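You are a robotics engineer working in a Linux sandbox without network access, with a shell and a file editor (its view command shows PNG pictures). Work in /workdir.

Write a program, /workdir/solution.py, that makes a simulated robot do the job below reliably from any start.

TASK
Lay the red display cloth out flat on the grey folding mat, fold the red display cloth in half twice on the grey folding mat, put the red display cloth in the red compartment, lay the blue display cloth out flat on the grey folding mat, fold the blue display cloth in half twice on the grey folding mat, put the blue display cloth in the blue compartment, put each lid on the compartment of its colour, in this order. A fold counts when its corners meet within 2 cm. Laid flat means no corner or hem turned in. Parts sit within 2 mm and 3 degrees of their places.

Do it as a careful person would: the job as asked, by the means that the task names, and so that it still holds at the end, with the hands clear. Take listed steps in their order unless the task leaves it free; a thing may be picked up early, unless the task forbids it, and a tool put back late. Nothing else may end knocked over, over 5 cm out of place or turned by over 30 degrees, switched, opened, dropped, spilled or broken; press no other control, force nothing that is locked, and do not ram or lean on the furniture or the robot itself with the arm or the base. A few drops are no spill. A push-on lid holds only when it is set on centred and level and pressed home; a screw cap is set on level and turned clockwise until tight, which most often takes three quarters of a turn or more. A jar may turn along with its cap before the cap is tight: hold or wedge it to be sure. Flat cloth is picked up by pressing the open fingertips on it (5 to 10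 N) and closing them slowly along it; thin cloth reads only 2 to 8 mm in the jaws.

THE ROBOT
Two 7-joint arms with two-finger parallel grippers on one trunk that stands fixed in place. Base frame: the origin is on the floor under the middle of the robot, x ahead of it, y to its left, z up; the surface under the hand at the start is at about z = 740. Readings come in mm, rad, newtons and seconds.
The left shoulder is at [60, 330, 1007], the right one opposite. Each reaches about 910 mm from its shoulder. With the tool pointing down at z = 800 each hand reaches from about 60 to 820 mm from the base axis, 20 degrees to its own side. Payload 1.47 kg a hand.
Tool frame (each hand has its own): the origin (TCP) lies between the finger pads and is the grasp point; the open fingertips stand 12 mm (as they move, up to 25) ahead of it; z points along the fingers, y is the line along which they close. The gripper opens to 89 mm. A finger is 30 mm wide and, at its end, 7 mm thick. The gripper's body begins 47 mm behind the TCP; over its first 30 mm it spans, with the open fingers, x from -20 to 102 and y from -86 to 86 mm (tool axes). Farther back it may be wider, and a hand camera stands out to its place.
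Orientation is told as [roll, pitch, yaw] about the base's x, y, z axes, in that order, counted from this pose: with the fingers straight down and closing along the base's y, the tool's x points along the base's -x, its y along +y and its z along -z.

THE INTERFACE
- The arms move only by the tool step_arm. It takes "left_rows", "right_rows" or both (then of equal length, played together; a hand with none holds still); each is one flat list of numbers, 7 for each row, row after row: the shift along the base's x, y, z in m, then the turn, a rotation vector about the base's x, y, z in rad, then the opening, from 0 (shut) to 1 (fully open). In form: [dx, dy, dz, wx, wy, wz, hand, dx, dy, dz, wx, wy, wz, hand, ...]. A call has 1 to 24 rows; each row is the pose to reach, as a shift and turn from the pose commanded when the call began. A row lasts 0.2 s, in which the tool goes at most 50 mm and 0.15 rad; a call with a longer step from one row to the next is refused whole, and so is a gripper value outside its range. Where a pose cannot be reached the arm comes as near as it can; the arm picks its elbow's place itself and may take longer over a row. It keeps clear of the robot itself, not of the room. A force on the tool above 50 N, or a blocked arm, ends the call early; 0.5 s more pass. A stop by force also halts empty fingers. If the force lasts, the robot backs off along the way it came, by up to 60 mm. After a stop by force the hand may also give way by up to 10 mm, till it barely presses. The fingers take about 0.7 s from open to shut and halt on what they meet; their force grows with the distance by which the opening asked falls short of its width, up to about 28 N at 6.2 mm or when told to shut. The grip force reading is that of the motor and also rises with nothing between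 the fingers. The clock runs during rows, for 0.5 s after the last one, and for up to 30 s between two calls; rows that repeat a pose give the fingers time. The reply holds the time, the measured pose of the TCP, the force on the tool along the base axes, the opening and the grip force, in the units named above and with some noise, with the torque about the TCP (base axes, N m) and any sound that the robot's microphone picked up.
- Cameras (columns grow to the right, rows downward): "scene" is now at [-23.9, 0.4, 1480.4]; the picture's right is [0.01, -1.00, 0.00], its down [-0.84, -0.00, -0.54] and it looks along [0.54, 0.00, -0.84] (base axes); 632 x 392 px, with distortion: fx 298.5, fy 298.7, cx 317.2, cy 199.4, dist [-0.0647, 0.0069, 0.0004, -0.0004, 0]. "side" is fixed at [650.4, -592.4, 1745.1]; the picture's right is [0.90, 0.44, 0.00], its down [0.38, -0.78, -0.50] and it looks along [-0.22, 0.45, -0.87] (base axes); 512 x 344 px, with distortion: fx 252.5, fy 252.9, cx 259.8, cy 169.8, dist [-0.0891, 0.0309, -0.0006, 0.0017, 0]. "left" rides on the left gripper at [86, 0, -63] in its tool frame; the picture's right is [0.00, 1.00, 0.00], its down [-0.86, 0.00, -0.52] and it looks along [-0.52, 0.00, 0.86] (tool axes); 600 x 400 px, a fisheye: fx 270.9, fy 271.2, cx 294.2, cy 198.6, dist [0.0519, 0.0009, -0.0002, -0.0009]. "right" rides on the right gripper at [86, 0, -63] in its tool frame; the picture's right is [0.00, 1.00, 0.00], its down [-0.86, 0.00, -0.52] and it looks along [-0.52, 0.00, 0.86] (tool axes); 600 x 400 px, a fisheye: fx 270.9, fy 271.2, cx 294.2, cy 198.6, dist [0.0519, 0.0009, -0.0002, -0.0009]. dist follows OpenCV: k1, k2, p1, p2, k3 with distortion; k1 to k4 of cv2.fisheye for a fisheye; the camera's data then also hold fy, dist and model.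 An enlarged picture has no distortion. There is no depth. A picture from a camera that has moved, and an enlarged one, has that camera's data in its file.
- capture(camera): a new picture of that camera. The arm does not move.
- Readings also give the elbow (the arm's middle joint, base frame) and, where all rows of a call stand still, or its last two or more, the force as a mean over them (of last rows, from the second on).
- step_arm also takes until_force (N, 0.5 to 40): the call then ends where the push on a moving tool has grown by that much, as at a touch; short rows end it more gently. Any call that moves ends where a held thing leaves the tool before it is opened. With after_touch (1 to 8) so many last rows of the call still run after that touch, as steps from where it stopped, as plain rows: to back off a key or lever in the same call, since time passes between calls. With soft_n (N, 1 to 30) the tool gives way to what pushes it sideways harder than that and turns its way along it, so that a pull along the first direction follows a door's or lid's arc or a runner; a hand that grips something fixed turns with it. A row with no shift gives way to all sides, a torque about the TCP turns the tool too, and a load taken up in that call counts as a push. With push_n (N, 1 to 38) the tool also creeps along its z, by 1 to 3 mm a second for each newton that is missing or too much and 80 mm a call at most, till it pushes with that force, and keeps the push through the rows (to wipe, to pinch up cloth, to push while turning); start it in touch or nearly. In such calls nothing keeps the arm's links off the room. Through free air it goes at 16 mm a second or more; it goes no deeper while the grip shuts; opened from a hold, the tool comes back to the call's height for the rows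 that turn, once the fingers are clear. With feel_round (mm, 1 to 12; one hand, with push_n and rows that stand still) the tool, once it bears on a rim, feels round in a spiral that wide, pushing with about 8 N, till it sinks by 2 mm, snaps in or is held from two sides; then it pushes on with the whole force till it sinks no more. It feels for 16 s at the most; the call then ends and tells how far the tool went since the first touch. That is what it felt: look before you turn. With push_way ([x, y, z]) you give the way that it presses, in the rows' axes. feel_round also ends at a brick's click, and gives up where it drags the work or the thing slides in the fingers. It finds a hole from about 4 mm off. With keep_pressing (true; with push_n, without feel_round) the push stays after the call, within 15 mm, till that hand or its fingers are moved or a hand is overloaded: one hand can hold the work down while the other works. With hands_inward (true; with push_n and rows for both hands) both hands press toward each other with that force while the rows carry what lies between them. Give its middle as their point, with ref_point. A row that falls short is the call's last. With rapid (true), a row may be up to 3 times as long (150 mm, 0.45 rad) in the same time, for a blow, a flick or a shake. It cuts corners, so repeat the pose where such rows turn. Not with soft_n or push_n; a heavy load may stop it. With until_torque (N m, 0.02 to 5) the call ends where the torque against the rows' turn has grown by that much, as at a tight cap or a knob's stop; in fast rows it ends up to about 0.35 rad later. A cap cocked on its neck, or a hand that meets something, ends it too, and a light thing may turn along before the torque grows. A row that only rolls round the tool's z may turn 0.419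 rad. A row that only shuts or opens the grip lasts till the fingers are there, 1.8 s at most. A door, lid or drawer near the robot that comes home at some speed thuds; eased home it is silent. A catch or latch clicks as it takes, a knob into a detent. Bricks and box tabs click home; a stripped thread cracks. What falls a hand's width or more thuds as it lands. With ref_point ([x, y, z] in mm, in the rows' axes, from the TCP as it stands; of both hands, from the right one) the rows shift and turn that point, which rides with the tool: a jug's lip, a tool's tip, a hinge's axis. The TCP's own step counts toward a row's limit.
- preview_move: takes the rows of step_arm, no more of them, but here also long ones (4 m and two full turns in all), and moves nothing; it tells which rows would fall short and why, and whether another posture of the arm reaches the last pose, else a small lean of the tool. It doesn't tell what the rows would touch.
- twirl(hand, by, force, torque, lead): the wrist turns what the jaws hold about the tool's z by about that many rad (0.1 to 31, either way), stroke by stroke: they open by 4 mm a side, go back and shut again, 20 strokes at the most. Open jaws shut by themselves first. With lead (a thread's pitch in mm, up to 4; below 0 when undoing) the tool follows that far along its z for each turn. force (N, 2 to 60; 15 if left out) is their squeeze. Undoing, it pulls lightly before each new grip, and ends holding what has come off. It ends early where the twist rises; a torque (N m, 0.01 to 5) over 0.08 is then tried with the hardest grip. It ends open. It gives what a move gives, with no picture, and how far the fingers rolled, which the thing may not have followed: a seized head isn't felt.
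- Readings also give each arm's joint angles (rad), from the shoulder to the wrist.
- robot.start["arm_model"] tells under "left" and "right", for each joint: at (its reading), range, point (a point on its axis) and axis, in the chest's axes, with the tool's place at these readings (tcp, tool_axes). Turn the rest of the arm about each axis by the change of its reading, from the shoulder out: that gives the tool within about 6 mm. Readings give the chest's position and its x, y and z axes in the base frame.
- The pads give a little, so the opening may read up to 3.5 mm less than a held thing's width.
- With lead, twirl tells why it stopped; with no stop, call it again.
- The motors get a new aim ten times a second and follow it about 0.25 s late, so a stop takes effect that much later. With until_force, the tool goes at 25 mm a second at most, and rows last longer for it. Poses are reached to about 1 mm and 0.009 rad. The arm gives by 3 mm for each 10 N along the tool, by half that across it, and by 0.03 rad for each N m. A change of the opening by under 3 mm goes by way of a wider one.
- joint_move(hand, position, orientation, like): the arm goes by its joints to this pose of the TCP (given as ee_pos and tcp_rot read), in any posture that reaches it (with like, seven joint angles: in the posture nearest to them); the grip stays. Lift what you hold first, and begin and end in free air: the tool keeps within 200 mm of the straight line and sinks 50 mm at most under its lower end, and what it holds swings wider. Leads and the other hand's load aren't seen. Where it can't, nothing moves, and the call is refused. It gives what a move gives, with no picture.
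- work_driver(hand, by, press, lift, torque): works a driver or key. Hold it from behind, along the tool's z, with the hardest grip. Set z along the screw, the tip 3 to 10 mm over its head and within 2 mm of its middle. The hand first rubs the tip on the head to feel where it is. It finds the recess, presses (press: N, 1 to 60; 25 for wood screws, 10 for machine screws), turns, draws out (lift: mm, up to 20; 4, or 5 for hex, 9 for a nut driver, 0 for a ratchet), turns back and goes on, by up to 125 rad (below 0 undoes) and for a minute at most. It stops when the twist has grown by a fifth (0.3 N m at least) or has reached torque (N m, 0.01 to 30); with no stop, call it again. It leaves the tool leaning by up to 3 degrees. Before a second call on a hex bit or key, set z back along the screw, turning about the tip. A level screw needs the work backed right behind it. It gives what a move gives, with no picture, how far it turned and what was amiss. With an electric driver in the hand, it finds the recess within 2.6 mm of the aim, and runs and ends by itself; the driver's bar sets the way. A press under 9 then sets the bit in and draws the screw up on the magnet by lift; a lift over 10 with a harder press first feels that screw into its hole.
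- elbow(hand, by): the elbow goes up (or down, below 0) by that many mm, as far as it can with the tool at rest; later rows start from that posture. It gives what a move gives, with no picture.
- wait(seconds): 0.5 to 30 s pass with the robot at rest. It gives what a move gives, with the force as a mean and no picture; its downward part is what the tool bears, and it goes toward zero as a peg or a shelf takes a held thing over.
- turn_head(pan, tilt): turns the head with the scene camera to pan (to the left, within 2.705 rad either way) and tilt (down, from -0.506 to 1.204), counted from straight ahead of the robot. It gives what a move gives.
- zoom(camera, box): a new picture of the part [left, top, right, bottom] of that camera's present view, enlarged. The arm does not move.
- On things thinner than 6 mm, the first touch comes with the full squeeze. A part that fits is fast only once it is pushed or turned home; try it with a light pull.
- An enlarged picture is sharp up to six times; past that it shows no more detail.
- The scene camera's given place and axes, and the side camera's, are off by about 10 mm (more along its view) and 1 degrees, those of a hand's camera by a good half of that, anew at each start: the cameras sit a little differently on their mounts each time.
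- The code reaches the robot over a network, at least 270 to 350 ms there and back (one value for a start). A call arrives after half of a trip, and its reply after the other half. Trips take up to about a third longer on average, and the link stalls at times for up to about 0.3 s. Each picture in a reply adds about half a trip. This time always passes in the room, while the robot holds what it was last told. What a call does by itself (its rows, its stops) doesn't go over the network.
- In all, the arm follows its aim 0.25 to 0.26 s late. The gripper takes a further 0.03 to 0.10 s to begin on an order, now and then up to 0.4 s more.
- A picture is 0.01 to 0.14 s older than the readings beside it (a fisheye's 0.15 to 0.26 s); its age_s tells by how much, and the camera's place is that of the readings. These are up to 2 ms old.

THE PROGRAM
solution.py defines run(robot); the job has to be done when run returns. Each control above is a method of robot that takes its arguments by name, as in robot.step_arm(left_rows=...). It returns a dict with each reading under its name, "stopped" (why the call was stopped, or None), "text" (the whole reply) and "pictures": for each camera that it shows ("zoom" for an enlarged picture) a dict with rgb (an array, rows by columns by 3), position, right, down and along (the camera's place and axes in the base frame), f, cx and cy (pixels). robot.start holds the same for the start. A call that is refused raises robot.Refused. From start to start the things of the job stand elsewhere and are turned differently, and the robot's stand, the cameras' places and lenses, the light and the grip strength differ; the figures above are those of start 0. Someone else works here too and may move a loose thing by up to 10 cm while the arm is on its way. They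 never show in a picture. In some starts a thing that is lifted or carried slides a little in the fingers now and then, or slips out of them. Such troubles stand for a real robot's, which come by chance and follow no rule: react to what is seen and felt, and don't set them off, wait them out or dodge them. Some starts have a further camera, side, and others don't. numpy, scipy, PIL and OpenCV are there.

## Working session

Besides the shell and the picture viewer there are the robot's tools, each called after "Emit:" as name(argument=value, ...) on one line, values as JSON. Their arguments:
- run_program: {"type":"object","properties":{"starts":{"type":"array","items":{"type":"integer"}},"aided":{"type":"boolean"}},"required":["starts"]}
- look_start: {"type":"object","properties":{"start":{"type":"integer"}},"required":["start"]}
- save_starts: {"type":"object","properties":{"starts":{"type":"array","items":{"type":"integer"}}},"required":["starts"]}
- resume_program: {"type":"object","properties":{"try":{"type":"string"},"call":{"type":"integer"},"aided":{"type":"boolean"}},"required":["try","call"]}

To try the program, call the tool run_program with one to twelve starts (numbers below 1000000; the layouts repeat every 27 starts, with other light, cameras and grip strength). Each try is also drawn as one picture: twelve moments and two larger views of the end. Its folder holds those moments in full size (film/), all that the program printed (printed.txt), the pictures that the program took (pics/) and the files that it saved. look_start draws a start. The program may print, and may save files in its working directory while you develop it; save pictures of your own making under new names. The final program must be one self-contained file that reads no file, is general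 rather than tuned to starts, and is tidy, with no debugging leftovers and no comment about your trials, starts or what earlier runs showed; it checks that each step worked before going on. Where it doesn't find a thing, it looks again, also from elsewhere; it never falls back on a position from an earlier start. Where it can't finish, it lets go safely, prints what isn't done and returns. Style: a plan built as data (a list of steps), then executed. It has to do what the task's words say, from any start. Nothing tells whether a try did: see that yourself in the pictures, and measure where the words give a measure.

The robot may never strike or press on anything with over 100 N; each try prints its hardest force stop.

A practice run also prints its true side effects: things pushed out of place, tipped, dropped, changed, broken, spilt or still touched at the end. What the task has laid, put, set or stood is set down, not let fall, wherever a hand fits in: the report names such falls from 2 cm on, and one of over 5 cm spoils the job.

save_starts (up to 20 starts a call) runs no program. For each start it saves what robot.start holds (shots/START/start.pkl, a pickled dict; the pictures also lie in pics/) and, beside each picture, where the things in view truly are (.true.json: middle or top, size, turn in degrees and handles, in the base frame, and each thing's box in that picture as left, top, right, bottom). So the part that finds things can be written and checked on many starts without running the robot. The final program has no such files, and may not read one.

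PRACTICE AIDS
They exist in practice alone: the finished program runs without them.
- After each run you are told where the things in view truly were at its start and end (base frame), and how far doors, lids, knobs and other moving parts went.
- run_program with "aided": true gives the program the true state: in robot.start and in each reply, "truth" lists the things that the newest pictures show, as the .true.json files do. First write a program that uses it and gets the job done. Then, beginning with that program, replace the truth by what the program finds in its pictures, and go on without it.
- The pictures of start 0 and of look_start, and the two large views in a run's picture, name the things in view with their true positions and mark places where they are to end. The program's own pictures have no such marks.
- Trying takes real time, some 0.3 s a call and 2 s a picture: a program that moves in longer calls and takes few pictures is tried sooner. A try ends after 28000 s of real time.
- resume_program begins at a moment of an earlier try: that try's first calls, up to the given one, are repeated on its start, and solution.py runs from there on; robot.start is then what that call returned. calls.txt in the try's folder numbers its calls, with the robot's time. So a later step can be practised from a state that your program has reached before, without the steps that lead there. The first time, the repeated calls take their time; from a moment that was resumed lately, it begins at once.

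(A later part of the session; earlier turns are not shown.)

View /workdir/runs/065_start100/film.png

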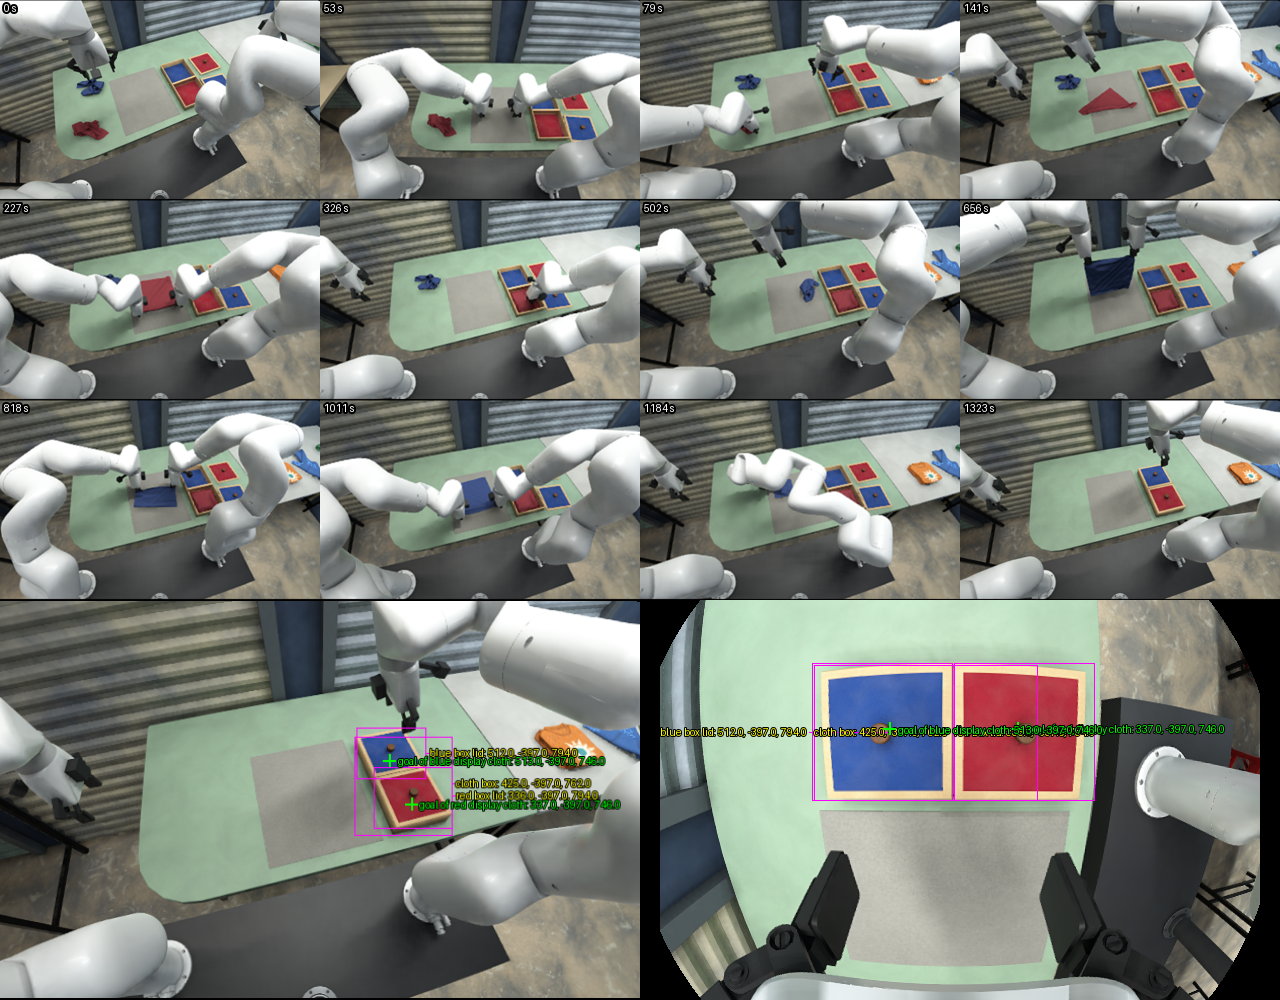

